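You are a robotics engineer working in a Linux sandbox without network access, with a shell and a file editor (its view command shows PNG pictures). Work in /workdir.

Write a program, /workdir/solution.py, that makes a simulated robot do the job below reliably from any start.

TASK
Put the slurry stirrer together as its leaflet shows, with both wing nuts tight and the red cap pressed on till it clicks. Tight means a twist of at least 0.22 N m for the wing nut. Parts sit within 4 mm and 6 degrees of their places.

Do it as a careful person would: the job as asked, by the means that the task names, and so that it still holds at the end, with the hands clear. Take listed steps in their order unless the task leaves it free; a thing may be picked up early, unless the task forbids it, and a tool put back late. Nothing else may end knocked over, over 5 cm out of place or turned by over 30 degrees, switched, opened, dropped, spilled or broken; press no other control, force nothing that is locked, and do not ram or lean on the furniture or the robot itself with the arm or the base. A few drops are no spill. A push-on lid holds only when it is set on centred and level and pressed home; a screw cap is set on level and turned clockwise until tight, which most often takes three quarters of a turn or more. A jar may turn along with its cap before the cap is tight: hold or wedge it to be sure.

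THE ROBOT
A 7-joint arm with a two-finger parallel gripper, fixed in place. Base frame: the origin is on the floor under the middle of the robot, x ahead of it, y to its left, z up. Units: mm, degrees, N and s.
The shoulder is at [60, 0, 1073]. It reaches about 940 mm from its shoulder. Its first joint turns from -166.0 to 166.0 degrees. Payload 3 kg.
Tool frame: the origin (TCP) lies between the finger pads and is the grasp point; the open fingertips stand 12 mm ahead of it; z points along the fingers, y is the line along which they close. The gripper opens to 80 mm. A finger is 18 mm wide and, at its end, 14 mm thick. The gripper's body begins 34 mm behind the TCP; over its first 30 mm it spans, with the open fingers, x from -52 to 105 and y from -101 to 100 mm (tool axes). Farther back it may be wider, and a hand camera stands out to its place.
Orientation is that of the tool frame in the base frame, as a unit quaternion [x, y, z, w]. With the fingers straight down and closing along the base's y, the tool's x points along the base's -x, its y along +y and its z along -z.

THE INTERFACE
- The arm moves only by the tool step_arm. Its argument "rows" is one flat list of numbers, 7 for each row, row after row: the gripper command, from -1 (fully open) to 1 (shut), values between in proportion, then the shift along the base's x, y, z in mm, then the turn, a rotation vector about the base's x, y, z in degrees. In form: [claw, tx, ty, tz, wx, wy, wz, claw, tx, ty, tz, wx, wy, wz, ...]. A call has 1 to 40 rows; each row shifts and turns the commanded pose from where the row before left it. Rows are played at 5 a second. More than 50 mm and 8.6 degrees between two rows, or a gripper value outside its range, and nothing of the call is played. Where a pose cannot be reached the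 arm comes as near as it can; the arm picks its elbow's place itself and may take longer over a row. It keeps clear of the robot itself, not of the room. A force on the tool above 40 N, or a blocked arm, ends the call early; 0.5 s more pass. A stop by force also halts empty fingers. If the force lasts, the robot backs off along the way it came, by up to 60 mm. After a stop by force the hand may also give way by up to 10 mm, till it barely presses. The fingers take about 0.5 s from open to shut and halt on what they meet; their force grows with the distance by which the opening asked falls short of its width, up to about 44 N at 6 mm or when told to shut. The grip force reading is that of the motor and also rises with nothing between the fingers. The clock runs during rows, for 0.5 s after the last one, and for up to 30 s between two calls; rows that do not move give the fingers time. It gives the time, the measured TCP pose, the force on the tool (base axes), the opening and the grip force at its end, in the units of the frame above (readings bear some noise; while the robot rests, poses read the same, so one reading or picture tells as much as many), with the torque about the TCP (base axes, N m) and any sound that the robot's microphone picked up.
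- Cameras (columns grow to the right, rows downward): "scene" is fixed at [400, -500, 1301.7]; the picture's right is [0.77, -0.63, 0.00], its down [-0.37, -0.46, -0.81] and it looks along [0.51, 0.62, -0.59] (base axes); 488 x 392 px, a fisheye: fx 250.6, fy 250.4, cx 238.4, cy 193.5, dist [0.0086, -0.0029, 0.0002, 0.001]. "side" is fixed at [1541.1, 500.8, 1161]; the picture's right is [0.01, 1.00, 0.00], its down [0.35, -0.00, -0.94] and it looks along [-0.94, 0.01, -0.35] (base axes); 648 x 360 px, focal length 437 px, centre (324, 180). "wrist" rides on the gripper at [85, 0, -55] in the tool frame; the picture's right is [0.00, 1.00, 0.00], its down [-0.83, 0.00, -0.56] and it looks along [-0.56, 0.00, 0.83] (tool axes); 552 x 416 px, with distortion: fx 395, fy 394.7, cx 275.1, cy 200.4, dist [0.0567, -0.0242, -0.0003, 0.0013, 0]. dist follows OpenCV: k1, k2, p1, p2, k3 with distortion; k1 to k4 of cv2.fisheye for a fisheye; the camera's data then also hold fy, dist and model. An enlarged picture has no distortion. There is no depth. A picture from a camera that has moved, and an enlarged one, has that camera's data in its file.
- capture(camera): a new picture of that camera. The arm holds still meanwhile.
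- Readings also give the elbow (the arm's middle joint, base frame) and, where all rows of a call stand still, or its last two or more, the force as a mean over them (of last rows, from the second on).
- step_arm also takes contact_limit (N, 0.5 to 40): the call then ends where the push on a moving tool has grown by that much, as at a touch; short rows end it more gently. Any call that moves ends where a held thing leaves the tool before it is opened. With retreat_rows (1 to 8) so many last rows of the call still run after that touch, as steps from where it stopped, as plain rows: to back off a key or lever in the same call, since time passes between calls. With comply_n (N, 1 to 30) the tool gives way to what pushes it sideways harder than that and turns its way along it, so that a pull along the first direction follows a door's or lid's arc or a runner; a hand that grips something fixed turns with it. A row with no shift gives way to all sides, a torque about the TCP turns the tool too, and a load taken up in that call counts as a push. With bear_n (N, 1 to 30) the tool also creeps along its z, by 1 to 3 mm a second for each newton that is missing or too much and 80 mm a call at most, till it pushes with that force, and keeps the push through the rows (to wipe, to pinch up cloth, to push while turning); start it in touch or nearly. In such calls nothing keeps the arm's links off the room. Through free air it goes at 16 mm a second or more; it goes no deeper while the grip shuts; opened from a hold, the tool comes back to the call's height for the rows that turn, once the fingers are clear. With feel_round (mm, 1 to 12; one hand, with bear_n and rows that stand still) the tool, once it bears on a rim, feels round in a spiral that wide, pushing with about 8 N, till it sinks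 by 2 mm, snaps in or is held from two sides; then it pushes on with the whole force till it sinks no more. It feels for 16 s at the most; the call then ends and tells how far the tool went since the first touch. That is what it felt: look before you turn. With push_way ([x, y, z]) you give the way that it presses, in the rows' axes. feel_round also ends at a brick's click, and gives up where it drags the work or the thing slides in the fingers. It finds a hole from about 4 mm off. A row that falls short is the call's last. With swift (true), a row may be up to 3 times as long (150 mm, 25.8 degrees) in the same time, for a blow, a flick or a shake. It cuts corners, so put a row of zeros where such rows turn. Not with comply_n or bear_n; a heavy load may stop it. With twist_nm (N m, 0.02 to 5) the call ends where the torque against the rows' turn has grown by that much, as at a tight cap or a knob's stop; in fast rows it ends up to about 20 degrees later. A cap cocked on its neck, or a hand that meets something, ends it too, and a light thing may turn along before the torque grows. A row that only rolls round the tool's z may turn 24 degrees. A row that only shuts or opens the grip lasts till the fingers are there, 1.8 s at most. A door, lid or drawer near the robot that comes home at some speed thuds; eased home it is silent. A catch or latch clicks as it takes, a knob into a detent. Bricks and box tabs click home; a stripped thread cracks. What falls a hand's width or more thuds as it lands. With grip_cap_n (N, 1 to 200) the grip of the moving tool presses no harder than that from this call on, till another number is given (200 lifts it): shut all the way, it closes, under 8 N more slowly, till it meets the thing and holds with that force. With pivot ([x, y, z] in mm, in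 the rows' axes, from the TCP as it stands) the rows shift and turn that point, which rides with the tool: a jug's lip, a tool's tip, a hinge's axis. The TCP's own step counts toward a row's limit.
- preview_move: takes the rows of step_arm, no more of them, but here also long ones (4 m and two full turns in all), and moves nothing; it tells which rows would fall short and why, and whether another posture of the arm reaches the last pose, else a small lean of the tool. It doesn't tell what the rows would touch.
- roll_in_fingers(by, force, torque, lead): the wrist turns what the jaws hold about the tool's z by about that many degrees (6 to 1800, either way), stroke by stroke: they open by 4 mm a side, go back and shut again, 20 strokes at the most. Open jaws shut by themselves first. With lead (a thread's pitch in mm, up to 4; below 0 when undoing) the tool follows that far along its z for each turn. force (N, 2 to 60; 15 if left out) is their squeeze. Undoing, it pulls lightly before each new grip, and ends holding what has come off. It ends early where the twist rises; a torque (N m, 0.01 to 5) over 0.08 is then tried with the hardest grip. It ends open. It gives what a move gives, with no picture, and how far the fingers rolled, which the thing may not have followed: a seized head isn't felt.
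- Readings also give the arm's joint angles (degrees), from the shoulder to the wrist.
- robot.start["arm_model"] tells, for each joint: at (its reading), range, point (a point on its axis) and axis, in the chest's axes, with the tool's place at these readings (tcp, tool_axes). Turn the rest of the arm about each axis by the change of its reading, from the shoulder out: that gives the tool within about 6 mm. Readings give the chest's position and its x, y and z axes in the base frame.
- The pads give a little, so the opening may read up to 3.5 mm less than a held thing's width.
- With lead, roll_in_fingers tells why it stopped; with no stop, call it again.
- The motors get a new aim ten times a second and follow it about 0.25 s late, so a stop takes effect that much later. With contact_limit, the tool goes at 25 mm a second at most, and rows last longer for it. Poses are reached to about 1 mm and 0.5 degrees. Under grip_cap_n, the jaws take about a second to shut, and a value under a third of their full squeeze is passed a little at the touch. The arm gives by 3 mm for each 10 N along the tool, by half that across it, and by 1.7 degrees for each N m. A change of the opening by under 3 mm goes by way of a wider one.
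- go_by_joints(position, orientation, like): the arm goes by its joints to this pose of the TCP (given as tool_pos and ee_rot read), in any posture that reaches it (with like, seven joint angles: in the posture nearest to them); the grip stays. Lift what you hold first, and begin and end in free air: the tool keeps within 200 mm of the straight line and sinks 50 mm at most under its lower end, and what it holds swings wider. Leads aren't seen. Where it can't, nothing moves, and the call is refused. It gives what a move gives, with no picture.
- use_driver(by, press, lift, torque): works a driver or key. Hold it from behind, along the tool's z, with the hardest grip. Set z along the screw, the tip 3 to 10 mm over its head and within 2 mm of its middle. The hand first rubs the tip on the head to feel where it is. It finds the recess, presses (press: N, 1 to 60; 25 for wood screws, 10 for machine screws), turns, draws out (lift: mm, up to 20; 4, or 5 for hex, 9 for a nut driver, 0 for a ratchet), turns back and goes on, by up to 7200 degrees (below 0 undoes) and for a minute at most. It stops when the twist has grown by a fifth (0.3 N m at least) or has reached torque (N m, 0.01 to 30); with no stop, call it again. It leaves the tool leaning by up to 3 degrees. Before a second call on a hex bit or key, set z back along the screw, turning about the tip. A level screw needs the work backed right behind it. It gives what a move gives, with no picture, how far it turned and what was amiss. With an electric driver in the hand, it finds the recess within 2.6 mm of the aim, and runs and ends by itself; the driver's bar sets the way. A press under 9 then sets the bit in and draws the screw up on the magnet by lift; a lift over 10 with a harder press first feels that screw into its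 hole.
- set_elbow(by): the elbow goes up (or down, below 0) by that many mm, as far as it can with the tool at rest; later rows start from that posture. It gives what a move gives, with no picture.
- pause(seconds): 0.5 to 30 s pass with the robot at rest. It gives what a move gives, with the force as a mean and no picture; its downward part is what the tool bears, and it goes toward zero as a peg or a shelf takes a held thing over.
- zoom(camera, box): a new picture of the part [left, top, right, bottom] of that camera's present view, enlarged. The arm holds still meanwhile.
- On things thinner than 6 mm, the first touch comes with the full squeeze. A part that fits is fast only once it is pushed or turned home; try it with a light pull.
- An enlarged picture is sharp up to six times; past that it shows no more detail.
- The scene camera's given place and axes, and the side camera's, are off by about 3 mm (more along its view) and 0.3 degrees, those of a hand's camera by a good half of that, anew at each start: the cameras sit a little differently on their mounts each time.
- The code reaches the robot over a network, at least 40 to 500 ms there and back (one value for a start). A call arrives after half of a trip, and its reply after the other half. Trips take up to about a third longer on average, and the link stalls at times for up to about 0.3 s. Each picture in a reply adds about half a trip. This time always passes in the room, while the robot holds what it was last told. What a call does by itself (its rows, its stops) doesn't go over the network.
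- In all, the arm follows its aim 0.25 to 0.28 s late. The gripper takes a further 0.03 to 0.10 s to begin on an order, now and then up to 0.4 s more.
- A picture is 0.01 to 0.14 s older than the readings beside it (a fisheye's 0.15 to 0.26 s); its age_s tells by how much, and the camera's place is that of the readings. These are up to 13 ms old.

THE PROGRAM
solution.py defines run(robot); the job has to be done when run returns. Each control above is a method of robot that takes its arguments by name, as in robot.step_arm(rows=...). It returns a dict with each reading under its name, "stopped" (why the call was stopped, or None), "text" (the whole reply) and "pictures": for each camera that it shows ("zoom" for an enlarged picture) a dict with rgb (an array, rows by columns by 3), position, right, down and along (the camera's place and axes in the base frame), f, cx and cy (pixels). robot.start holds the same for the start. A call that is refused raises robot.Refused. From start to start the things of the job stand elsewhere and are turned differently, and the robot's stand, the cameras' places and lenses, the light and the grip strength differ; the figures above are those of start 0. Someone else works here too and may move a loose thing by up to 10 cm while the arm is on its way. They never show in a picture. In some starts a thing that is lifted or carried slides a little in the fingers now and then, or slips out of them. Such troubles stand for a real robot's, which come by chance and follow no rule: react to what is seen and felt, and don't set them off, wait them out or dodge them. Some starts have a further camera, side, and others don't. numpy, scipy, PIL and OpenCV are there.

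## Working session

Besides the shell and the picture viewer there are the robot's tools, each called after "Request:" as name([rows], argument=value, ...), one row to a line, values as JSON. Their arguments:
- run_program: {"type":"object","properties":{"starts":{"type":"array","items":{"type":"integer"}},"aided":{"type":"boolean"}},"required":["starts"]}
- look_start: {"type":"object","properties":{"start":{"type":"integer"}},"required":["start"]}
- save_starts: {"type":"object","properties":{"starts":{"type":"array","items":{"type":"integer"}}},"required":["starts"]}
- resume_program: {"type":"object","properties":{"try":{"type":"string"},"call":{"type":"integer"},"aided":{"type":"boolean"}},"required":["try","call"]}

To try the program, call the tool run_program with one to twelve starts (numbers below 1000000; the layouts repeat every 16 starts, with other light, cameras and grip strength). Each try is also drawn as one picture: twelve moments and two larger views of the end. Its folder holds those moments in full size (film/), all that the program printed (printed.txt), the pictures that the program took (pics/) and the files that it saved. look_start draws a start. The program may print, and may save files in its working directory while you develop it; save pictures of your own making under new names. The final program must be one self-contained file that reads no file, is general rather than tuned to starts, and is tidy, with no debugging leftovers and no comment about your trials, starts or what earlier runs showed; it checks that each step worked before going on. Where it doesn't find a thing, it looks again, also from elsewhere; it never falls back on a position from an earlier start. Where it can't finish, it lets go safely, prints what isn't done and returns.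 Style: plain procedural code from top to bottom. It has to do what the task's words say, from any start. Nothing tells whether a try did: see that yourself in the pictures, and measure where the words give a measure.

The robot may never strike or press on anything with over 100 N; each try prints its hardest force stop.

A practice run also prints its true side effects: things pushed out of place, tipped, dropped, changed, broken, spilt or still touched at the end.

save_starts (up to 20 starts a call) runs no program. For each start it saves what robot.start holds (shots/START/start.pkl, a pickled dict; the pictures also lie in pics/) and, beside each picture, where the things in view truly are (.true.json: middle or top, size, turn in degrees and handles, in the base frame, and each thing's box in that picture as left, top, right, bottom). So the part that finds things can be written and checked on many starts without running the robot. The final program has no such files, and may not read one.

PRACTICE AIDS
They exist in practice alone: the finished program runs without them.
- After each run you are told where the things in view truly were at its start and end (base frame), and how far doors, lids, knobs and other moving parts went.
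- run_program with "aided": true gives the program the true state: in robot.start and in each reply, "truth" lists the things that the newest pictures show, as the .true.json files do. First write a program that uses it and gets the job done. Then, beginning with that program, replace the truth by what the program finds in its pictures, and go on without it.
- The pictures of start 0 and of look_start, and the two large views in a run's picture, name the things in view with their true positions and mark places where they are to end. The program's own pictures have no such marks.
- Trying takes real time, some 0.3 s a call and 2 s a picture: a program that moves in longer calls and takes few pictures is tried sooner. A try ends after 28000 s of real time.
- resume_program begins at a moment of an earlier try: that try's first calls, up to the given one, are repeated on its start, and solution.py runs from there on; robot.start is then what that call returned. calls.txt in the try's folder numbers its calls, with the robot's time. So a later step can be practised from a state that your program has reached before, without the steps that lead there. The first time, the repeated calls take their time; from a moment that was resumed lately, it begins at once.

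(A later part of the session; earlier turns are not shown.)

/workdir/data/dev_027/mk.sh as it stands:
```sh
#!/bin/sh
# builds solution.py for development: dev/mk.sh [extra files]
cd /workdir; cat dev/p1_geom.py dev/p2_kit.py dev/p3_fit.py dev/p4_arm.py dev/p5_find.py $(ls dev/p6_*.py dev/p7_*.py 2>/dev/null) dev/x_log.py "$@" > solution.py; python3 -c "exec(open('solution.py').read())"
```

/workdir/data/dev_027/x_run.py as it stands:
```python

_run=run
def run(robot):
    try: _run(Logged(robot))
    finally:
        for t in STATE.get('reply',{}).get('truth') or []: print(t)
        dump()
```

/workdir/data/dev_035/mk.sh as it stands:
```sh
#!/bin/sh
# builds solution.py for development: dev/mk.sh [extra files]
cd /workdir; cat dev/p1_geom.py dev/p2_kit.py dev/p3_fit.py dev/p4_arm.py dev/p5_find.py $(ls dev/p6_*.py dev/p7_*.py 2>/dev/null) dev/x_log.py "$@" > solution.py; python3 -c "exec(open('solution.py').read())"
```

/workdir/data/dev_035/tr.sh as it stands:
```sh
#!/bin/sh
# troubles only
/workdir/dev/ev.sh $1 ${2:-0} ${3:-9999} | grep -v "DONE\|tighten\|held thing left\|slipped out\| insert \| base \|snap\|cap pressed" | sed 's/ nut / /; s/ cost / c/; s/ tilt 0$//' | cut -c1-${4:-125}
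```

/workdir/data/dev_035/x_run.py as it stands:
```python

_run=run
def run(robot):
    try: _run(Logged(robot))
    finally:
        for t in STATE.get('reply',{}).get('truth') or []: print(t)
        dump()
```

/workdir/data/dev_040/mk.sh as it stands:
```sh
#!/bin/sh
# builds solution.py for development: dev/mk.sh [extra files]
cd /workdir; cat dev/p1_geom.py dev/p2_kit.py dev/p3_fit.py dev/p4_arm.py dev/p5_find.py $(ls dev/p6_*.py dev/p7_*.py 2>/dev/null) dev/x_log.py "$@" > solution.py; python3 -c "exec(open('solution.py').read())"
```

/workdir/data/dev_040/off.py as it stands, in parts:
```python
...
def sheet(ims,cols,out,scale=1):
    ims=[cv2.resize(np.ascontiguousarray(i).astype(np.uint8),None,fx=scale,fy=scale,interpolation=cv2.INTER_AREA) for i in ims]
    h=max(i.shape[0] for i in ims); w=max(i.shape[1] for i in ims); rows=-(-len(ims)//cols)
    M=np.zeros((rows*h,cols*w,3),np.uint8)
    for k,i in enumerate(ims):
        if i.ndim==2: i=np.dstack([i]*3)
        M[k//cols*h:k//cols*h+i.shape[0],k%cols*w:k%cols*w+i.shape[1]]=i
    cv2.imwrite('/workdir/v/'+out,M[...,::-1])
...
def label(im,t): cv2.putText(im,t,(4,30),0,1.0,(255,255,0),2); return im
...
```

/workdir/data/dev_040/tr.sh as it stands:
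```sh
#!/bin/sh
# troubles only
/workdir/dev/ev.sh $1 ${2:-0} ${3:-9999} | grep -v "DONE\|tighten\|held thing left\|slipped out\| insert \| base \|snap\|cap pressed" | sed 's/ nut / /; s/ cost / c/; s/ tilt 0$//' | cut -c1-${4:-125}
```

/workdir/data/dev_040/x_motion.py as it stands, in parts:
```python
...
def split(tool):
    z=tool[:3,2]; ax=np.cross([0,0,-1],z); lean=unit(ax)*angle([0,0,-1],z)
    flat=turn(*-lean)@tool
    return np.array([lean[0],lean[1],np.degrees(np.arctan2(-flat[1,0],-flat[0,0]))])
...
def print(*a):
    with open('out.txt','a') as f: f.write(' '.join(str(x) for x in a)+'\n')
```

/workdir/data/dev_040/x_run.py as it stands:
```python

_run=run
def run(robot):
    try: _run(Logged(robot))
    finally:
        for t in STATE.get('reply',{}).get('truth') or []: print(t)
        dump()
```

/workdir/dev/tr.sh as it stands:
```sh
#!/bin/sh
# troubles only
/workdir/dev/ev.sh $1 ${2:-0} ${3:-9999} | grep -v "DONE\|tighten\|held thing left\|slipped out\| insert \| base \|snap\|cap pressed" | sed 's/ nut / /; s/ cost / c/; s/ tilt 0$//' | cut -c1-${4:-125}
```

Request:
run_program(starts=[200,201,202,203,204,205,206,207,208,209,210,211])

```text
start 200: the program ran to its end; ended at 1144 s after 567 calls; force stops 0; side effects: none; picture: runs/040_start200/film.png
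truly, at the start (base frame, mm): small stirrer bowl middle [583.0, 617.0, 795.0], turned -90.0 degrees; stirrer paddle middle [626.0, 180.0, 820.0], turned -26.0 degrees; bridge bar middle [412.0, 424.0, 766.0], turned 70.0 degrees; crank middle [455.0, 257.0, 782.0], turned -132.0 degrees; wing nut middle [397.0, 697.0, 772.0], turned -94.0 degrees; wing nut middle [408.0, 652.0, 772.0], turned 4.0 degrees; shaft cap middle [505.0, 168.0, 768.0], turned -97.0 degrees; stirrer stand middle [578.0, 395.0, 819.0], turned -90.0 degrees; plywood work board middle [528.0, 395.0, 754.0], turned -90.0 degrees
truly, at the end (base frame, mm): small stirrer bowl middle [578.0, 396.0, 807.0], turned -74.0 degrees; stirrer paddle middle [577.0, 396.0, 836.0], turned 180.0 degrees; bridge bar middle [578.0, 394.0, 863.0], turned 90.0 degrees; crank middle [577.0, 368.0, 895.0], turned -91.0 degrees; wing nut middle [577.0, 293.0, 883.0], turned 28.0 degrees; wing nut middle [578.0, 497.0, 883.0], turned 29.0 degrees; shaft cap middle [577.0, 396.0, 898.0], turned -79.0 degrees; stirrer stand middle [578.0, 395.0, 819.0], turned -90.0 degrees; plywood work board middle [528.0, 395.0, 754.0], turned -90.0 degrees
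The paddle: it slipped out of the fingers.
The second nut: it has shifted in the fingers.
The stirrer is put together.

start 201: the program ran to its end; ended at 1045 s after 577 calls; force stops 0; side effects: none; picture: runs/040_start201/film.png
truly, at the start (base frame, mm): small stirrer bowl middle [400.0, 707.0, 795.0], turned -45.0 degrees; stirrer paddle middle [723.0, 412.0, 820.0], turned -25.0 degrees; bridge bar middle [390.0, 428.0, 766.0], turned 152.0 degrees; crank middle [533.0, 318.0, 782.0], turned 169.0 degrees; wing nut middle [229.0, 641.0, 772.0], turned 23.0 degrees; wing nut middle [180.0, 589.0, 759.0], turned -73.0 degrees; shaft cap middle [635.0, 228.0, 768.0], turned 123.0 degrees; plywood work board middle [518.0, 511.0, 754.0], turned -45.0 degrees; stirrer stand middle [554.0, 547.0, 819.0], turned -45.0 degrees
truly, at the end (base frame, mm): small stirrer bowl middle [554.0, 547.0, 807.0], turned -38.0 degrees; stirrer paddle middle [554.0, 546.0, 836.0], turned -46.0 degrees; bridge bar middle [554.0, 546.0, 863.0], turned 134.0 degrees; crank middle [572.0, 527.0, 895.0], turned -47.0 degrees; wing nut middle [483.0, 619.0, 883.0], turned -137.0 degrees; wing nut middle [625.0, 473.0, 883.0], turned 48.0 degrees; shaft cap middle [554.0, 546.0, 898.0], turned -91.0 degrees; stirrer stand middle [554.0, 546.0, 819.0], turned -46.0 degrees; plywood work board middle [518.0, 511.0, 754.0], turned -45.0 degrees
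The bowl: it slipped out of the fingers.
The stirrer is put together.

start 202: the program ran to its end; ended at 927 s after 545 calls; force stops 0; side effects: none; picture: runs/040_start202/film.png
truly, at the start (base frame, mm): small stirrer bowl middle [365.0, 742.0, 795.0], turned -45.0 degrees; stirrer paddle middle [693.0, 468.0, 820.0], turned -137.0 degrees; bridge bar middle [412.0, 476.0, 766.0], turned -43.0 degrees; crank middle [434.0, 320.0, 773.0], turned -29.0 degrees; wing nut middle [319.0, 616.0, 772.0], turned 42.0 degrees; wing nut middle [217.0, 534.0, 759.0], turned -25.0 degrees; shaft cap middle [363.0, 390.0, 759.0], turned 1.0 degrees
truly, at the end (base frame, mm): small stirrer bowl middle [519.0, 583.0, 807.0], turned -31.0 degrees; stirrer paddle middle [519.0, 583.0, 836.0], turned 136.0 degrees; bridge bar middle [519.0, 583.0, 863.0], turned -45.0 degrees; crank middle [538.0, 564.0, 895.0], turned -45.0 degrees; wing nut middle [448.0, 654.0, 883.0], turned 61.0 degrees; wing nut middle [591.0, 509.0, 883.0], turned 43.0 degrees; shaft cap middle [519.0, 583.0, 898.0], turned 30.0 degrees; stirrer stand middle [519.0, 582.0, 819.0], turned -45.0 degrees; plywood work board middle [483.0, 547.0, 754.0], turned -45.0 degrees
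The bar: it is no longer where it was.
The stirrer is put together.

start 203: the program ran to its end; ended at 846 s after 478 calls; force stops 0; side effects: none; picture: runs/040_start203/film.png
truly, at the start (base frame, mm): small stirrer bowl middle [330.0, 707.0, 795.0], turned -45.0 degrees; stirrer paddle middle [692.0, 471.0, 820.0], turned 137.0 degrees; bridge bar middle [386.0, 373.0, 766.0], turned -62.0 degrees; crank middle [584.0, 187.0, 780.0], turned 131.0 degrees; wing nut middle [293.0, 534.0, 772.0], turned 163.0 degrees; wing nut middle [170.0, 530.0, 763.0], turned 114.0 degrees; shaft cap middle [658.0, 325.0, 768.0], turned -20.0 degrees; plywood work board middle [448.0, 511.0, 754.0], turned -45.0 degrees; stirrer stand middle [483.0, 547.0, 819.0], turned -45.0 degrees
truly, at the end (base frame, mm): small stirrer bowl middle [482.0, 547.0, 807.0], turned 53.0 degrees; stirrer paddle middle [481.0, 547.0, 836.0], turned 43.0 degrees; bridge bar middle [482.0, 547.0, 863.0], turned -45.0 degrees; crank middle [499.0, 527.0, 895.0], turned -48.0 degrees; wing nut middle [410.0, 619.0, 883.0], turned -108.0 degrees; wing nut middle [554.0, 474.0, 883.0], turned 47.0 degrees; shaft cap middle [481.0, 547.0, 898.0], turned 143.0 degrees; stirrer stand middle [482.0, 546.0, 819.0], turned -45.0 degrees; plywood work board middle [447.0, 511.0, 754.0], turned -45.0 degrees
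The stirrer is put together.

start 204: the program ran to its end; ended at 921 s after 519 calls; force stops 0; side effects: none; picture: runs/040_start204/film.png
truly, at the start (base frame, mm): small stirrer bowl middle [259.0, 778.0, 795.0], turned -45.0 degrees; stirrer paddle middle [582.0, 483.0, 820.0], turned -25.0 degrees; bridge bar middle [260.0, 460.0, 765.0], turned -43.0 degrees; crank middle [523.0, 356.0, 782.0], turned -143.0 degrees; wing nut middle [98.0, 695.0, 772.0], turned 38.0 degrees; wing nut middle [306.0, 515.0, 772.0], turned -2.0 degrees; shaft cap middle [381.0, 367.0, 768.0], turned 58.0 degrees
truly, at the end (base frame, mm): small stirrer bowl middle [412.0, 617.0, 807.0], turned -30.0 degrees; stirrer paddle middle [413.0, 617.0, 836.0], turned 45.0 degrees; bridge bar middle [412.0, 618.0, 863.0], turned -45.0 degrees; crank middle [432.0, 598.0, 895.0], turned -45.0 degrees; wing nut middle [484.0, 545.0, 883.0], turned 59.0 degrees; wing nut middle [341.0, 690.0, 883.0], turned 64.0 degrees; shaft cap middle [413.0, 617.0, 898.0], turned -19.0 degrees; stirrer stand middle [413.0, 618.0, 819.0], turned -45.0 degrees; plywood work board middle [377.0, 582.0, 754.0], turned -45.0 degrees
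The paddle: it is no longer where it was.
The stirrer is put together.

start 205: the program ran to its end; ended at 496 s after 327 calls; force stops 0; side effects: none; picture: runs/040_start205/film.png
truly, at the start (base frame, mm): small stirrer bowl middle [188.0, 636.0, 795.0], turned -45.0 degrees; stirrer paddle middle [598.0, 415.0, 817.0], turned -76.0 degrees; bridge bar middle [235.0, 370.0, 766.0], turned -43.0 degrees; crank middle [424.0, 260.0, 782.0], turned -55.0 degrees; wing nut middle [83.0, 386.0, 763.0], turned -32.0 degrees; wing nut middle [206.0, 261.0, 763.0], turned -42.0 degrees; shaft cap middle [404.0, 161.0, 768.0], turned -50.0 degrees; stirrer stand middle [342.0, 476.0, 819.0], turned -45.0 degrees; plywood work board middle [306.0, 441.0, 754.0], turned -45.0 degrees; stirrer leaflet middle [776.0, 89.0, 883.0], turned -26.0 degrees; charcoal lump middle [785.0, 455.0, 754.0], turned 135.0 degrees
truly, at the end (base frame, mm): small stirrer bowl middle [343.0, 474.0, 807.0], turned -30.0 degrees; stirrer paddle middle [344.0, 474.0, 836.0], turned -44.0 degrees; bridge bar middle [81.0, 566.0, 812.0], turned -60.0 degrees; crank middle [424.0, 259.0, 782.0], turned -55.0 degrees; wing nut middle [83.0, 386.0, 763.0], turned -32.0 degrees; wing nut middle [206.0, 261.0, 763.0], turned -42.0 degrees; shaft cap middle [405.0, 161.0, 768.0], turned -50.0 degrees; low brown carton middle [-29.0, 782.0, 797.0], turned 135.0 degrees; plywood work board middle [306.0, 440.0, 754.0], turned -45.0 degrees; stirrer stand middle [342.0, 475.0, 819.0], turned -45.0 degrees
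The bowl: it slipped out of the fingers.
The bar: it does not go on.
The bar: the hand met something on its way down.
The bar: the hand met something on its way down.
The bar: the hand met something on its way down.
The bar: the hand met something on its way down.
The bar: the hand met something on its way down.
The bar: the hand met something on its way down.
Stopping: the bar could not be dealt with.
Not done: bar, first nut, second nut, crank, cap

start 206: the program ran to its end; ended at 928 s after 539 calls; force stops 0; side effects: none; picture: runs/040_start206/film.png
truly, at the start (base frame, mm): small stirrer bowl middle [336.0, 745.0, 795.0], turned -136.0 degrees; stirrer paddle middle [748.0, 466.0, 819.0], turned 52.0 degrees; bridge bar middle [365.0, 462.0, 766.0], turned -65.0 degrees; crank middle [586.0, 412.0, 782.0], turned -148.0 degrees; wing nut middle [209.0, 562.0, 772.0], turned -58.0 degrees; wing nut middle [262.0, 432.0, 763.0], turned -36.0 degrees; shaft cap middle [682.0, 356.0, 768.0], turned -126.0 degrees; plywood work board middle [448.0, 511.0, 754.0], turned -45.0 degrees; stirrer stand middle [483.0, 547.0, 819.0], turned -45.0 degrees
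truly, at the end (base frame, mm): small stirrer bowl middle [483.0, 547.0, 807.0], turned -150.0 degrees; stirrer paddle middle [483.0, 548.0, 836.0], turned -135.0 degrees; bridge bar middle [482.0, 546.0, 863.0], turned -45.0 degrees; crank middle [502.0, 529.0, 895.0], turned -44.0 degrees; wing nut middle [410.0, 619.0, 883.0], turned -107.0 degrees; wing nut middle [554.0, 475.0, 883.0], turned 46.0 degrees; shaft cap middle [483.0, 548.0, 898.0], turned -18.0 degrees; stirrer stand middle [482.0, 547.0, 819.0], turned -45.0 degrees; plywood work board middle [448.0, 511.0, 754.0], turned -45.0 degrees
The paddle: it is no longer where it was.
The stirrer is put together.

start 207: the program ran to its end; ended at 986 s after 537 calls; force stops 0; side effects: none; picture: runs/040_start207/film.png
truly, at the start (base frame, mm): small stirrer bowl middle [325.0, 796.0, 795.0], turned -32.0 degrees; stirrer paddle middle [637.0, 501.0, 820.0], turned 42.0 degrees; bridge bar middle [376.0, 441.0, 766.0], turned -62.0 degrees; crank middle [438.0, 524.0, 782.0], turned -43.0 degrees; wing nut middle [111.0, 653.0, 763.0], turned 90.0 degrees; wing nut middle [247.0, 530.0, 765.0], turned -115.0 degrees; shaft cap middle [614.0, 353.0, 768.0], turned -134.0 degrees; plywood work board middle [448.0, 582.0, 754.0], turned -45.0 degrees
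truly, at the end (base frame, mm): small stirrer bowl middle [483.0, 618.0, 807.0], turned -23.0 degrees; stirrer paddle middle [482.0, 618.0, 836.0], turned -46.0 degrees; bridge bar middle [482.0, 619.0, 863.0], turned -45.0 degrees; crank middle [501.0, 598.0, 895.0], turned -47.0 degrees; wing nut middle [554.0, 546.0, 883.0], turned -118.0 degrees; wing nut middle [410.0, 690.0, 883.0], turned -9.0 degrees; shaft cap middle [482.0, 618.0, 898.0], turned -13.0 degrees; stirrer stand middle [482.0, 618.0, 819.0], turned -45.0 degrees; plywood work board middle [447.0, 582.0, 754.0], turned -45.0 degrees
The second nut: it does not sit in the fingers as it should.
The second nut: it slipped out of the fingers.
The stirrer is put together.

start 208: the program ran to its end; ended at 865 s after 506 calls; force stops 0; side effects: none; picture: runs/040_start208/film.png
truly, at the start (base frame, mm): small stirrer bowl middle [330.0, 778.0, 795.0], turned -45.0 degrees; stirrer paddle middle [681.0, 504.0, 820.0], turned -40.0 degrees; bridge bar middle [377.0, 511.0, 766.0], turned -43.0 degrees; crank middle [593.0, 237.0, 773.0], turned -174.0 degrees; wing nut middle [156.0, 720.0, 772.0], turned 108.0 degrees; wing nut middle [110.0, 654.0, 763.0], turned 165.0 degrees; shaft cap middle [370.0, 379.0, 759.0], turned -88.0 degrees; plywood work board middle [448.0, 582.0, 754.0], turned -45.0 degrees; stirrer stand middle [483.0, 617.0, 819.0], turned -45.0 degrees
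truly, at the end (base frame, mm): small stirrer bowl middle [483.0, 617.0, 807.0], turned -38.0 degrees; stirrer paddle middle [483.0, 617.0, 836.0], turned 44.0 degrees; bridge bar middle [482.0, 617.0, 863.0], turned -45.0 degrees; crank middle [501.0, 597.0, 895.0], turned -46.0 degrees; wing nut middle [411.0, 689.0, 883.0], turned 76.0 degrees; wing nut middle [554.0, 544.0, 883.0], turned -133.0 degrees; shaft cap middle [483.0, 617.0, 898.0], turned -78.0 degrees; stirrer stand middle [483.0, 616.0, 819.0], turned -45.0 degrees; plywood work board middle [448.0, 582.0, 754.0], turned -45.0 degrees
The stirrer is put together.

start 209: the program ran to its end; ended at 1198 s after 671 calls; force stops 0; side effects: none; picture: runs/040_start209/film.png
truly, at the start (base frame, mm): small stirrer bowl middle [583.0, 417.0, 795.0], turned -90.0 degrees; stirrer paddle middle [675.0, -32.0, 820.0], turned 6.0 degrees; bridge bar middle [428.0, 195.0, 766.0], turned -88.0 degrees; crank middle [483.0, -16.0, 782.0], turned -100.0 degrees; wing nut middle [467.0, 524.0, 759.0], turned -4.0 degrees; wing nut middle [342.0, 238.0, 763.0], turned 73.0 degrees; shaft cap middle [561.0, 5.0, 768.0], turned 6.0 degrees; stirrer stand middle [578.0, 195.0, 819.0], turned -90.0 degrees; plywood work board middle [528.0, 195.0, 754.0], turned -90.0 degrees; stirrer leaflet middle [615.0, -355.0, 883.0], turned -70.0 degrees
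truly, at the end (base frame, mm): small stirrer bowl middle [578.0, 195.0, 807.0], turned -67.0 degrees; stirrer paddle middle [577.0, 195.0, 836.0], turned 0.0 degrees; bridge bar middle [578.0, 195.0, 863.0], turned -90.0 degrees; crank middle [576.0, 168.0, 895.0], turned -91.0 degrees; wing nut middle [578.0, 92.0, 883.0], turned 12.0 degrees; wing nut middle [578.0, 296.0, 883.0], turned -4.0 degrees; shaft cap middle [577.0, 195.0, 898.0], turned 8.0 degrees; stirrer stand middle [578.0, 194.0, 819.0], turned -90.0 degrees; plywood work board middle [528.0, 195.0, 754.0], turned -90.0 degrees
The second nut: the hand met something on its way down.
The second nut: the hand met something on its way down.
The second nut: it slipped out of the fingers.
The stirrer is put together.

start 210: the program ran to its end; ended at 797 s after 479 calls; force stops 0; side effects: none; picture: runs/040_start210/film.png
truly, at the start (base frame, mm): small stirrer bowl middle [223.0, 672.0, 795.0], turned -45.0 degrees; stirrer paddle middle [547.0, 377.0, 820.0], turned -25.0 degrees; bridge bar middle [271.0, 405.0, 766.0], turned -43.0 degrees; crank middle [282.0, 284.0, 779.0], turned 104.0 degrees; wing nut middle [151.0, 542.0, 772.0], turned 156.0 degrees; wing nut middle [59.0, 541.0, 772.0], turned 163.0 degrees; shaft cap middle [346.0, 243.0, 768.0], turned -159.0 degrees; plywood work board middle [342.0, 476.0, 754.0], turned -45.0 degrees; stirrer stand middle [377.0, 511.0, 819.0], turned -45.0 degrees
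truly, at the end (base frame, mm): small stirrer bowl middle [378.0, 512.0, 807.0], turned -30.0 degrees; stirrer paddle middle [379.0, 512.0, 836.0], turned -49.0 degrees; bridge bar middle [378.0, 511.0, 863.0], turned -46.0 degrees; crank middle [396.0, 491.0, 895.0], turned -51.0 degrees; wing nut middle [306.0, 583.0, 883.0], turned -101.0 degrees; wing nut middle [448.0, 438.0, 883.0], turned 153.0 degrees; shaft cap middle [379.0, 512.0, 898.0], turned -46.0 degrees; stirrer stand middle [377.0, 511.0, 819.0], turned -46.0 degrees; plywood work board middle [341.0, 476.0, 754.0], turned -45.0 degrees
The stirrer is put together.

start 211: the program ran to its end; ended at 807 s after 491 calls; force stops 0; side effects: none; picture: runs/040_start211/film.png
truly, at the start (base frame, mm): small stirrer bowl middle [672.0, -153.0, 795.0], turned -135.0 degrees; stirrer paddle middle [432.0, -534.0, 820.0], turned -82.0 degrees; bridge bar middle [405.0, -200.0, 766.0], turned -133.0 degrees; crank middle [368.0, -411.0, 782.0], turned -176.0 degrees; wing nut middle [406.0, -89.0, 765.0], turned -43.0 degrees; wing nut middle [622.0, 0.0, 772.0], turned -115.0 degrees; shaft cap middle [266.0, -214.0, 759.0], turned 173.0 degrees; stirrer stand middle [511.0, -306.0, 819.0], turned -135.0 degrees; plywood work board middle [476.0, -271.0, 754.0], turned -135.0 degrees
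truly, at the end (base frame, mm): small stirrer bowl middle [512.0, -307.0, 807.0], turned -120.0 degrees; stirrer paddle middle [512.0, -307.0, 836.0], turned -135.0 degrees; bridge bar middle [512.0, -307.0, 863.0], turned -135.0 degrees; crank middle [493.0, -326.0, 895.0], turned -135.0 degrees; wing nut middle [584.0, -234.0, 883.0], turned -16.0 degrees; wing nut middle [439.0, -378.0, 883.0], turned -133.0 degrees; shaft cap middle [512.0, -307.0, 898.0], turned -112.0 degrees; stirrer stand middle [511.0, -306.0, 819.0], turned -135.0 degrees; plywood work board middle [476.0, -271.0, 754.0], turned -135.0 degrees
The stirrer is put together.
```

```bash
cd /workdir; ls runs/040_start205 runs/040_start205/pics | head -20; ls runs/040_start205/pics | wc -l; sed -n '165,260p' runs/040_start205/calls.txt | awk '{printf "%s:%s:%s ",$1,$2,substr($4,1,4)}'
```

```text
runs/040_start205:
calls.txt
film
film.png
pics
printed.txt
solution.py

runs/040_start205/pics:
000_scene.json
000_scene.png
000_side.json
000_side.png
000_wrist.json
000_wrist.png
001_zoom.json
001_zoom.png
003_zoom.json
003_zoom.png
006_zoom.json
154
165:257.8:step 166:258.6:step 167:259.6:step 168:260.8:step 169:265.0:step 170:266.2:step 171:266.3:zoom 172:266.4:zoom 173:269.7:step 174:269.9:zoom 175:270.0:zoom 176:270.8:prev 177:272.0:step 178:274.9:step 179:283.6:step 180:286.8:step 181:286.8:zoom 182:288.0:step 183:289.1:step 184:290.1:step 185:291.1:step 186:294.9:step 187:296.6:step 188:298.0:step 189:299.1:step 190:299.4:zoom 191:301.1:step 192:303.7:step 193:303.8:zoom 194:303.9:zoom 195:305.0:step 196:305.9:step 197:306.9:step 198:308.0:step 199:310.3:step 200:311.3:step 201:312.6:step 202:313.6:step 203:314.8:step 204:315.8:step 205:316.9:step 206:317.9:step 207:319.1:step 208:320.1:step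 209:321.3:step 210:322.3:step 211:323.4:step 212:324.4:step 213:325.6:step 214:326.6:step 215:327.8:step 216:328.8:step 217:329.9:step 218:330.9:step 219:332.0:step 220:333.0:step 221:334.1:step 222:335.1:step 223:336.3:step 224:338.9:step 225:340.6:step 226:340.8:zoom 227:342.8:step 228:342.9:zoom 229:343.1:zoom 230:344.1:step 231:345.1:step 232:346.1:step 233:347.1:step 234:349.3:step 235:350.3:step 236:351.6:step 237:352.6:step 238:353.8:step 239:354.8:step 240:355.9:step 241:356.9:step 242:358.0:step 243:359.0:step 244:360.2:step 245:361.2:step 246:362.3:step 247:363.3:step 248:364.4:step 249:365.4:step 250:366.6:step 251:367.6:step 252:368.7:step 253:369.9:step 254:371.1:step 255:372.1:step 256:373.3:step 257:374.3:step 258:375.4:step 259:377.8:step 260:379.5:step 
```

View /workdir/runs/040_start205/film.png

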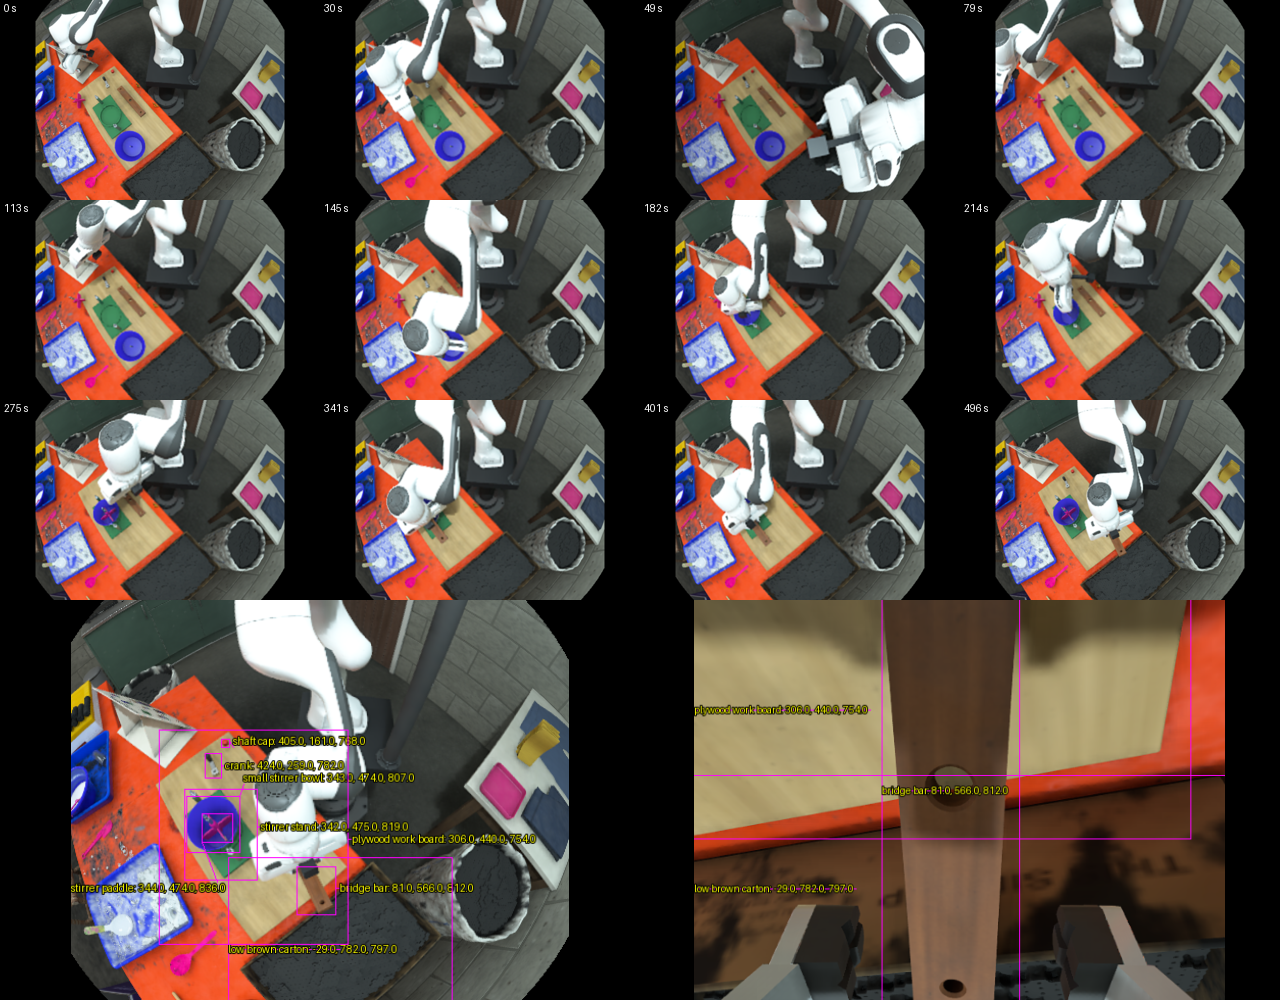

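```bash
cd /workdir && for f in runs/029*/out.txt runs/03[1-9]*/out.txt; do python3 - $f <<'E'
import sys,re
L=open(sys.argv[1]).read().split('\n'); h=[l for l in L if ' bar hold' in l]; ins=[re.search(r'insert \[(.*?)\] short (\S+)',l) for l in L if ' bar insert' in l]
b=[re.search(r'\[(.*?)\]',l)[1].split() for l in L if ' bar base' in l]
if ins: print(sys.argv[1][5:17],re.search(r'\[(.*?)\]',h[-1])[1].split()[0],re.search(r'place \[(.*?)\]',h[-1])[1].replace('.',''),'|',' '.join(str(round(float(m[2]))) for m in ins),'| base',b[-1][:2]+b[-1][5:] if b else None)
E
done; dev/mk.sh dev/x_run.py
```

```text
029_start44/ 36.   5   5 135 | 22 14 11 11 11 8 0 | base None
029_start45/ -91.  -5  -5 135 | 0 | base None
029_start47/ 36.   5   5 135 | 20 21 5 6 4 | base None
029_start48/ 91.   5   5 135 | 0 | base ['0.', '-0.04', '-0.14']
029_start49/ 91. -7 -0 90 | -1 | base None
029_start56/ -90.  0  0 90 | 0 | base ['-0.52', '0.31', '0.1']
031_start64/ -90.  -0   0 135 | 0 | base None
031_start66/ 69.   2   9 135 | 0 | base None
031_start68/ -91.  -5  -5 135 | 0 | base None
031_start70/ 91.  -5  -5 135 | -1 | base None
031_start71/ 91.   5   5 135 | 0 | base ['-0.23', '-0.01', '0.']
032_start80/ 91.   5   5 -45 | -1 | base None
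032_start81/ 91. -7 -0 90 | -1 | base None
032_start83/ -91. -5  5 45 | 20 20 21 21 -1 | base None
032_start85/ -91.   5   5 -45 | 21 23 0 | base None
032_start90/ 90.  -0   0 135 | 20 20 -1 | base None
032_start94/ 90.  -0   0 135 | 1 | base ['-0.58', '-0.11', '0.07']
035_start108 -36.   2   9 135 | -1 | base None
035_start98/ -91.  -5  -5 135 | 20 20 1 | base None
037_start100 91.  -5  -5 135 | 20 19 20 21 6 3 | base None
039_start103 91.  -5  -5 135 | 0 | base None
```

Request:
run_program(starts=[205,210], aided=true)

```text
start 205: the program ran to its end; ended at 799 s after 481 calls; force stops 0; side effects: none; picture: runs/041_start205/film.png
truly, at the start (base frame, mm): small stirrer bowl middle [188.0, 636.0, 795.0], turned -45.0 degrees; stirrer paddle middle [598.0, 415.0, 817.0], turned -76.0 degrees; bridge bar middle [235.0, 370.0, 766.0], turned -43.0 degrees; crank middle [424.0, 260.0, 782.0], turned -55.0 degrees; wing nut middle [83.0, 386.0, 763.0], turned -32.0 degrees; wing nut middle [206.0, 261.0, 763.0], turned -42.0 degrees; shaft cap middle [404.0, 161.0, 768.0], turned -50.0 degrees; stirrer stand middle [342.0, 476.0, 819.0], turned -45.0 degrees; plywood work board middle [306.0, 441.0, 754.0], turned -45.0 degrees; stirrer leaflet middle [776.0, 89.0, 883.0], turned -26.0 degrees; charcoal lump middle [785.0, 455.0, 754.0], turned 135.0 degrees
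truly, at the end (base frame, mm): small stirrer bowl middle [343.0, 474.0, 807.0], turned -23.0 degrees; stirrer paddle middle [343.0, 475.0, 836.0], turned -42.0 degrees; bridge bar middle [344.0, 475.0, 863.0], turned -45.0 degrees; crank middle [362.0, 455.0, 895.0], turned -45.0 degrees; wing nut middle [271.0, 547.0, 883.0], turned 122.0 degrees; wing nut middle [415.0, 402.0, 883.0], turned 62.0 degrees; shaft cap middle [343.0, 475.0, 898.0], turned 105.0 degrees; stirrer stand middle [343.0, 474.0, 819.0], turned -45.0 degrees; plywood work board middle [306.0, 441.0, 754.0], turned -45.0 degrees

start 210: the program ran to its end; ended at 1321 s after 743 calls; force stops 0; side effects: none; picture: runs/041_start210/film.png
truly, at the start (base frame, mm): small stirrer bowl middle [223.0, 672.0, 795.0], turned -45.0 degrees; stirrer paddle middle [547.0, 377.0, 820.0], turned -25.0 degrees; bridge bar middle [271.0, 405.0, 766.0], turned -43.0 degrees; crank middle [282.0, 284.0, 779.0], turned 104.0 degrees; wing nut middle [151.0, 542.0, 772.0], turned 156.0 degrees; wing nut middle [59.0, 541.0, 772.0], turned 163.0 degrees; shaft cap middle [346.0, 243.0, 768.0], turned -159.0 degrees; plywood work board middle [342.0, 476.0, 754.0], turned -45.0 degrees; stirrer stand middle [377.0, 511.0, 819.0], turned -45.0 degrees
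truly, at the end (base frame, mm): small stirrer bowl middle [377.0, 512.0, 807.0], turned -120.0 degrees; stirrer paddle middle [376.0, 511.0, 836.0], turned -45.0 degrees; bridge bar middle [378.0, 511.0, 863.0], turned -46.0 degrees; crank middle [395.0, 492.0, 895.0], turned -45.0 degrees; wing nut middle [306.0, 583.0, 883.0], turned 128.0 degrees; wing nut middle [449.0, 438.0, 883.0], turned 59.0 degrees; shaft cap middle [376.0, 511.0, 898.0], turned -45.0 degrees; stirrer stand middle [377.0, 510.0, 819.0], turned -45.0 degrees; plywood work board middle [342.0, 476.0, 754.0], turned -45.0 degrees
```

```bash
cd /workdir && rm -rf data/p205; cp -r runs/040_start205/pics data/p205; ls data/p205 | grep zoom.png | cut -c1-3 | tr '\n' ' '; cat data/p205/193_zoom.json; python3 - <<'E'
exec(open('/workdir/dev/off.py').read())
import glob
N=[int(f[-12:-9]) for f in sorted(glob.glob('data/p205/*_zoom.png'))]
ims=[label(cv2.imread(f'data/p205/{n:03d}_zoom.png')[...,::-1].copy(),str(n)) for n in N if n>=171]
sheet(ims,5,'a.png',0.5)
E
dev/tr.sh 041_start210 | cut -c1-130; grep "bar insert\|bar base\|bar in hand" runs/041_start2*/out.txt | cut -c6-130
```

```text
001 003 006 010 011 012 016 017 018 020 021 022 026 027 028 032 033 034 036 039 041 043 046 048 051 053 055 058 060 062 065 067 070 072 075 077 080 082 085 087 090 092 095 097 105 113 118 119 155 157 158 165 166 168 169 175 182 186 187 199 200 202 203 210 220 223 224 259 261 262 296 298 300 301  84 132 bowl hold 7.60 [-0 0 52] c11.60 pick [0 0 98] place [0 0 105] at [0 -0 12]
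 137 231 bowl hold 7.60 [0 0 52] c11.56 pick [0 0 80] place [-0 0 105] at [0 -0 12]
 191 342 bowl hold 7.60 [-0 -0 52] c9.97 pick [0 0 206] place [0 0 105] at [0 -0 12]
 226 411 paddle hold 12 [0 -0 94] c9.52 pick [0 0 110] place [0 0 90] at [1 -1 15]
 256 460 bar hold 38 [-91 -0 16] c55.56 pick [-6 -4 137] place [-5 -5 135] at [0 -0 97]
 290 516 first hold 42 [-0 -0 21] c14.44 pick [-0 0 67] place [-0 -0 195] at [-102 -0 118]
 339 598 first hold 42 [-0 -0 21] c16.88 pick [0 -0 74] place [-0 -0 195] at [-102 -0 118]
 458 796 second hold 18 [-0 -0 15] c22.54 pick [-0 0 163] place [-0 0 180] at [102 -0 118]
 506 880 second hold 42 [2 7 13] c238.17 doubt 9 pick [9 -8 90] place [-45 -16 115] at [-165 -145 9] tilt 80
 521 930 second set down; planned True up [-0 0.98 0.17] lowest -1.36
 529 941 second hold 42 [2 6 19] c105.59 pick [14 8 119] place [8 -52 197] at [-154 -151 4] tilt 24
 544 979 second set down; planned True up [-0 0.41 0.91] lowest -0.60
 554 994 second hold 42 [-0 -0 21] c11.18 pick [-1 0 30] place [-0 -0 180] at [102 -0 118]
 673 1198 crank hold 21.80 [1 -2 18] c48.54 pick [0 -2 103] place [12 -2 -46] at [-1 -0 115]
 704 1255 cap hold 22 [0 -0 16] c14.80 pick [-1 -1 1] place [-0 0 120] at [-1 -0 132]
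 743 1321 The stirrer is put together.
041_start205/out.txt: 155  264 bar in hand [ 0.92  0.08 -0.23  0.76  0.28 -0.04] score 0.64
041_start205/out.txt: 158  269 bar in hand [-0.14 -0.14  0.01  0.57  0.11  0.02] score 0.80
041_start205/out.txt: 162  274 bar insert [0. 0.] short 21.04 off [ 0.56  0.39 21.04 -0.28  0.03 -0.06] [-0.4, -1.0, 0.3]
041_start205/out.txt: 164  277 bar insert [1.6 0. ] short -0.16 off [ 0.76 -0.21 -0.16 -0.26 -0.23 -0.05] [-1.2, -1.3, 1.6]
041_start210/out.txt: 268  487 bar in hand [ 1.21  0.41 -0.18  0.64  0.44 -0.13] score 0.68
041_start210/out.txt: 271  492 bar in hand [-0.13 -0.11  0.03  0.64  0.01  0.06] score 0.74
041_start210/out.txt: 277  499 bar insert [0. 0.] short 22.21 off [-0.41  1.61 22.21 -0.31 -0.09 -0.01] [0.0, -1.0, -0.1]
041_start210/out.txt: 279  502 bar insert [1.6 0. ] short -0.29 off [ 1.19 -0.49 -0.29 -0.01  0.03 -0.01] [-0.5, 0.0, 1.3]cat: data/p205/193_zoom.json: No such file or directory
```

View /workdir/v/a.png

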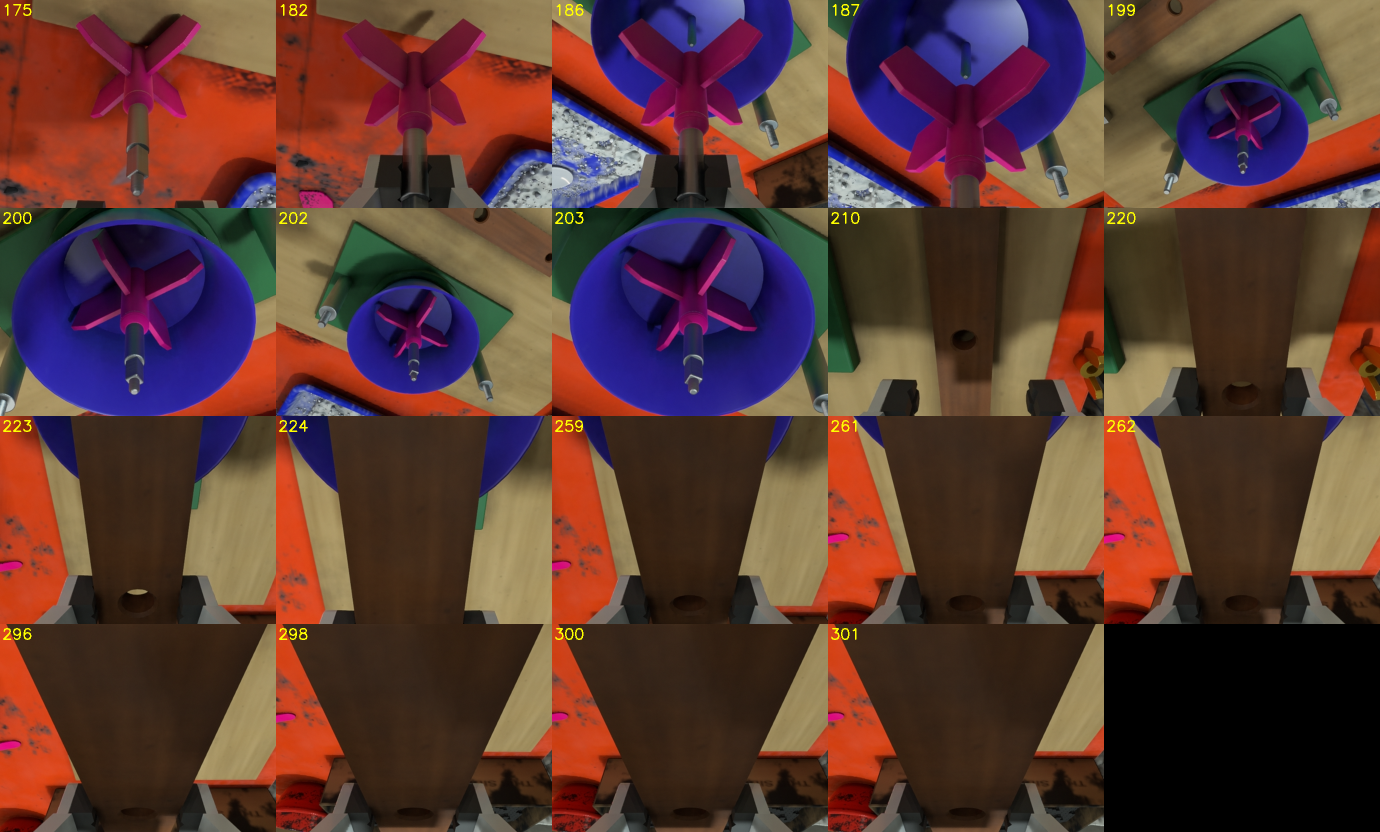

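```bash
cd /workdir && ls dev data | head -120 && wc -l dev/p*.py solution.py data/final_040.py && diff -rq dev data/dev_040
```

```text
data:
1.pkl
11.pkl
12.pkl
13.pkl
14.pkl
15.pkl
2.pkl
3.pkl
4.pkl
5.pkl
6.pkl
7.pkl
8.pkl
9.pkl
capcases.pkl
dev_026
dev_027
dev_035
dev_040
final_040.py
p205
poses.pkl
s
sol_020.py

dev:
c1.py
c2.py
d1.py
d2.py
d3.py
dimfit.py
e1.py
e10.py
e11.py
e2.py
e3.py
e4.py
e5.py
e6.py
e7.py
e8.py
e9.py
ed.py
ev.sh
lg.sh
lib0.py
ls.sh
mk.sh
mkexp.py
mkfinal.py
mkres.py
mount8.pkl
off.py
old_experiment.py
p1_geom.py
p2_kit.py
p3_fit.py
p4_arm.py
p5_find.py
p6_plan.py
p7_job.py
t_board.py
t_cal.py
t_cl.py
t_col.py
t_err.py
t_exam.py
t_hand.py
t_hold.py
t_hold2.py
t_knob.py
t_list.py
t_mask.py
t_plan.py
t_prof.py
t_rank.py
t_search.py
t_show.py
t_stereo.py
t_sweep.py
t_sweep2.py
tools.py
tr.sh
x_drop.py
x_log.py
x_motion.py
x_run.py
   132 dev/p1_geom.py
    75 dev/p2_kit.py
   140 dev/p3_fit.py
   258 dev/p4_arm.py
   302 dev/p5_find.py
   206 dev/p6_plan.py
   421 dev/p7_job.py
  1571 solution.py
  1502 data/final_040.py
  4607 total
```

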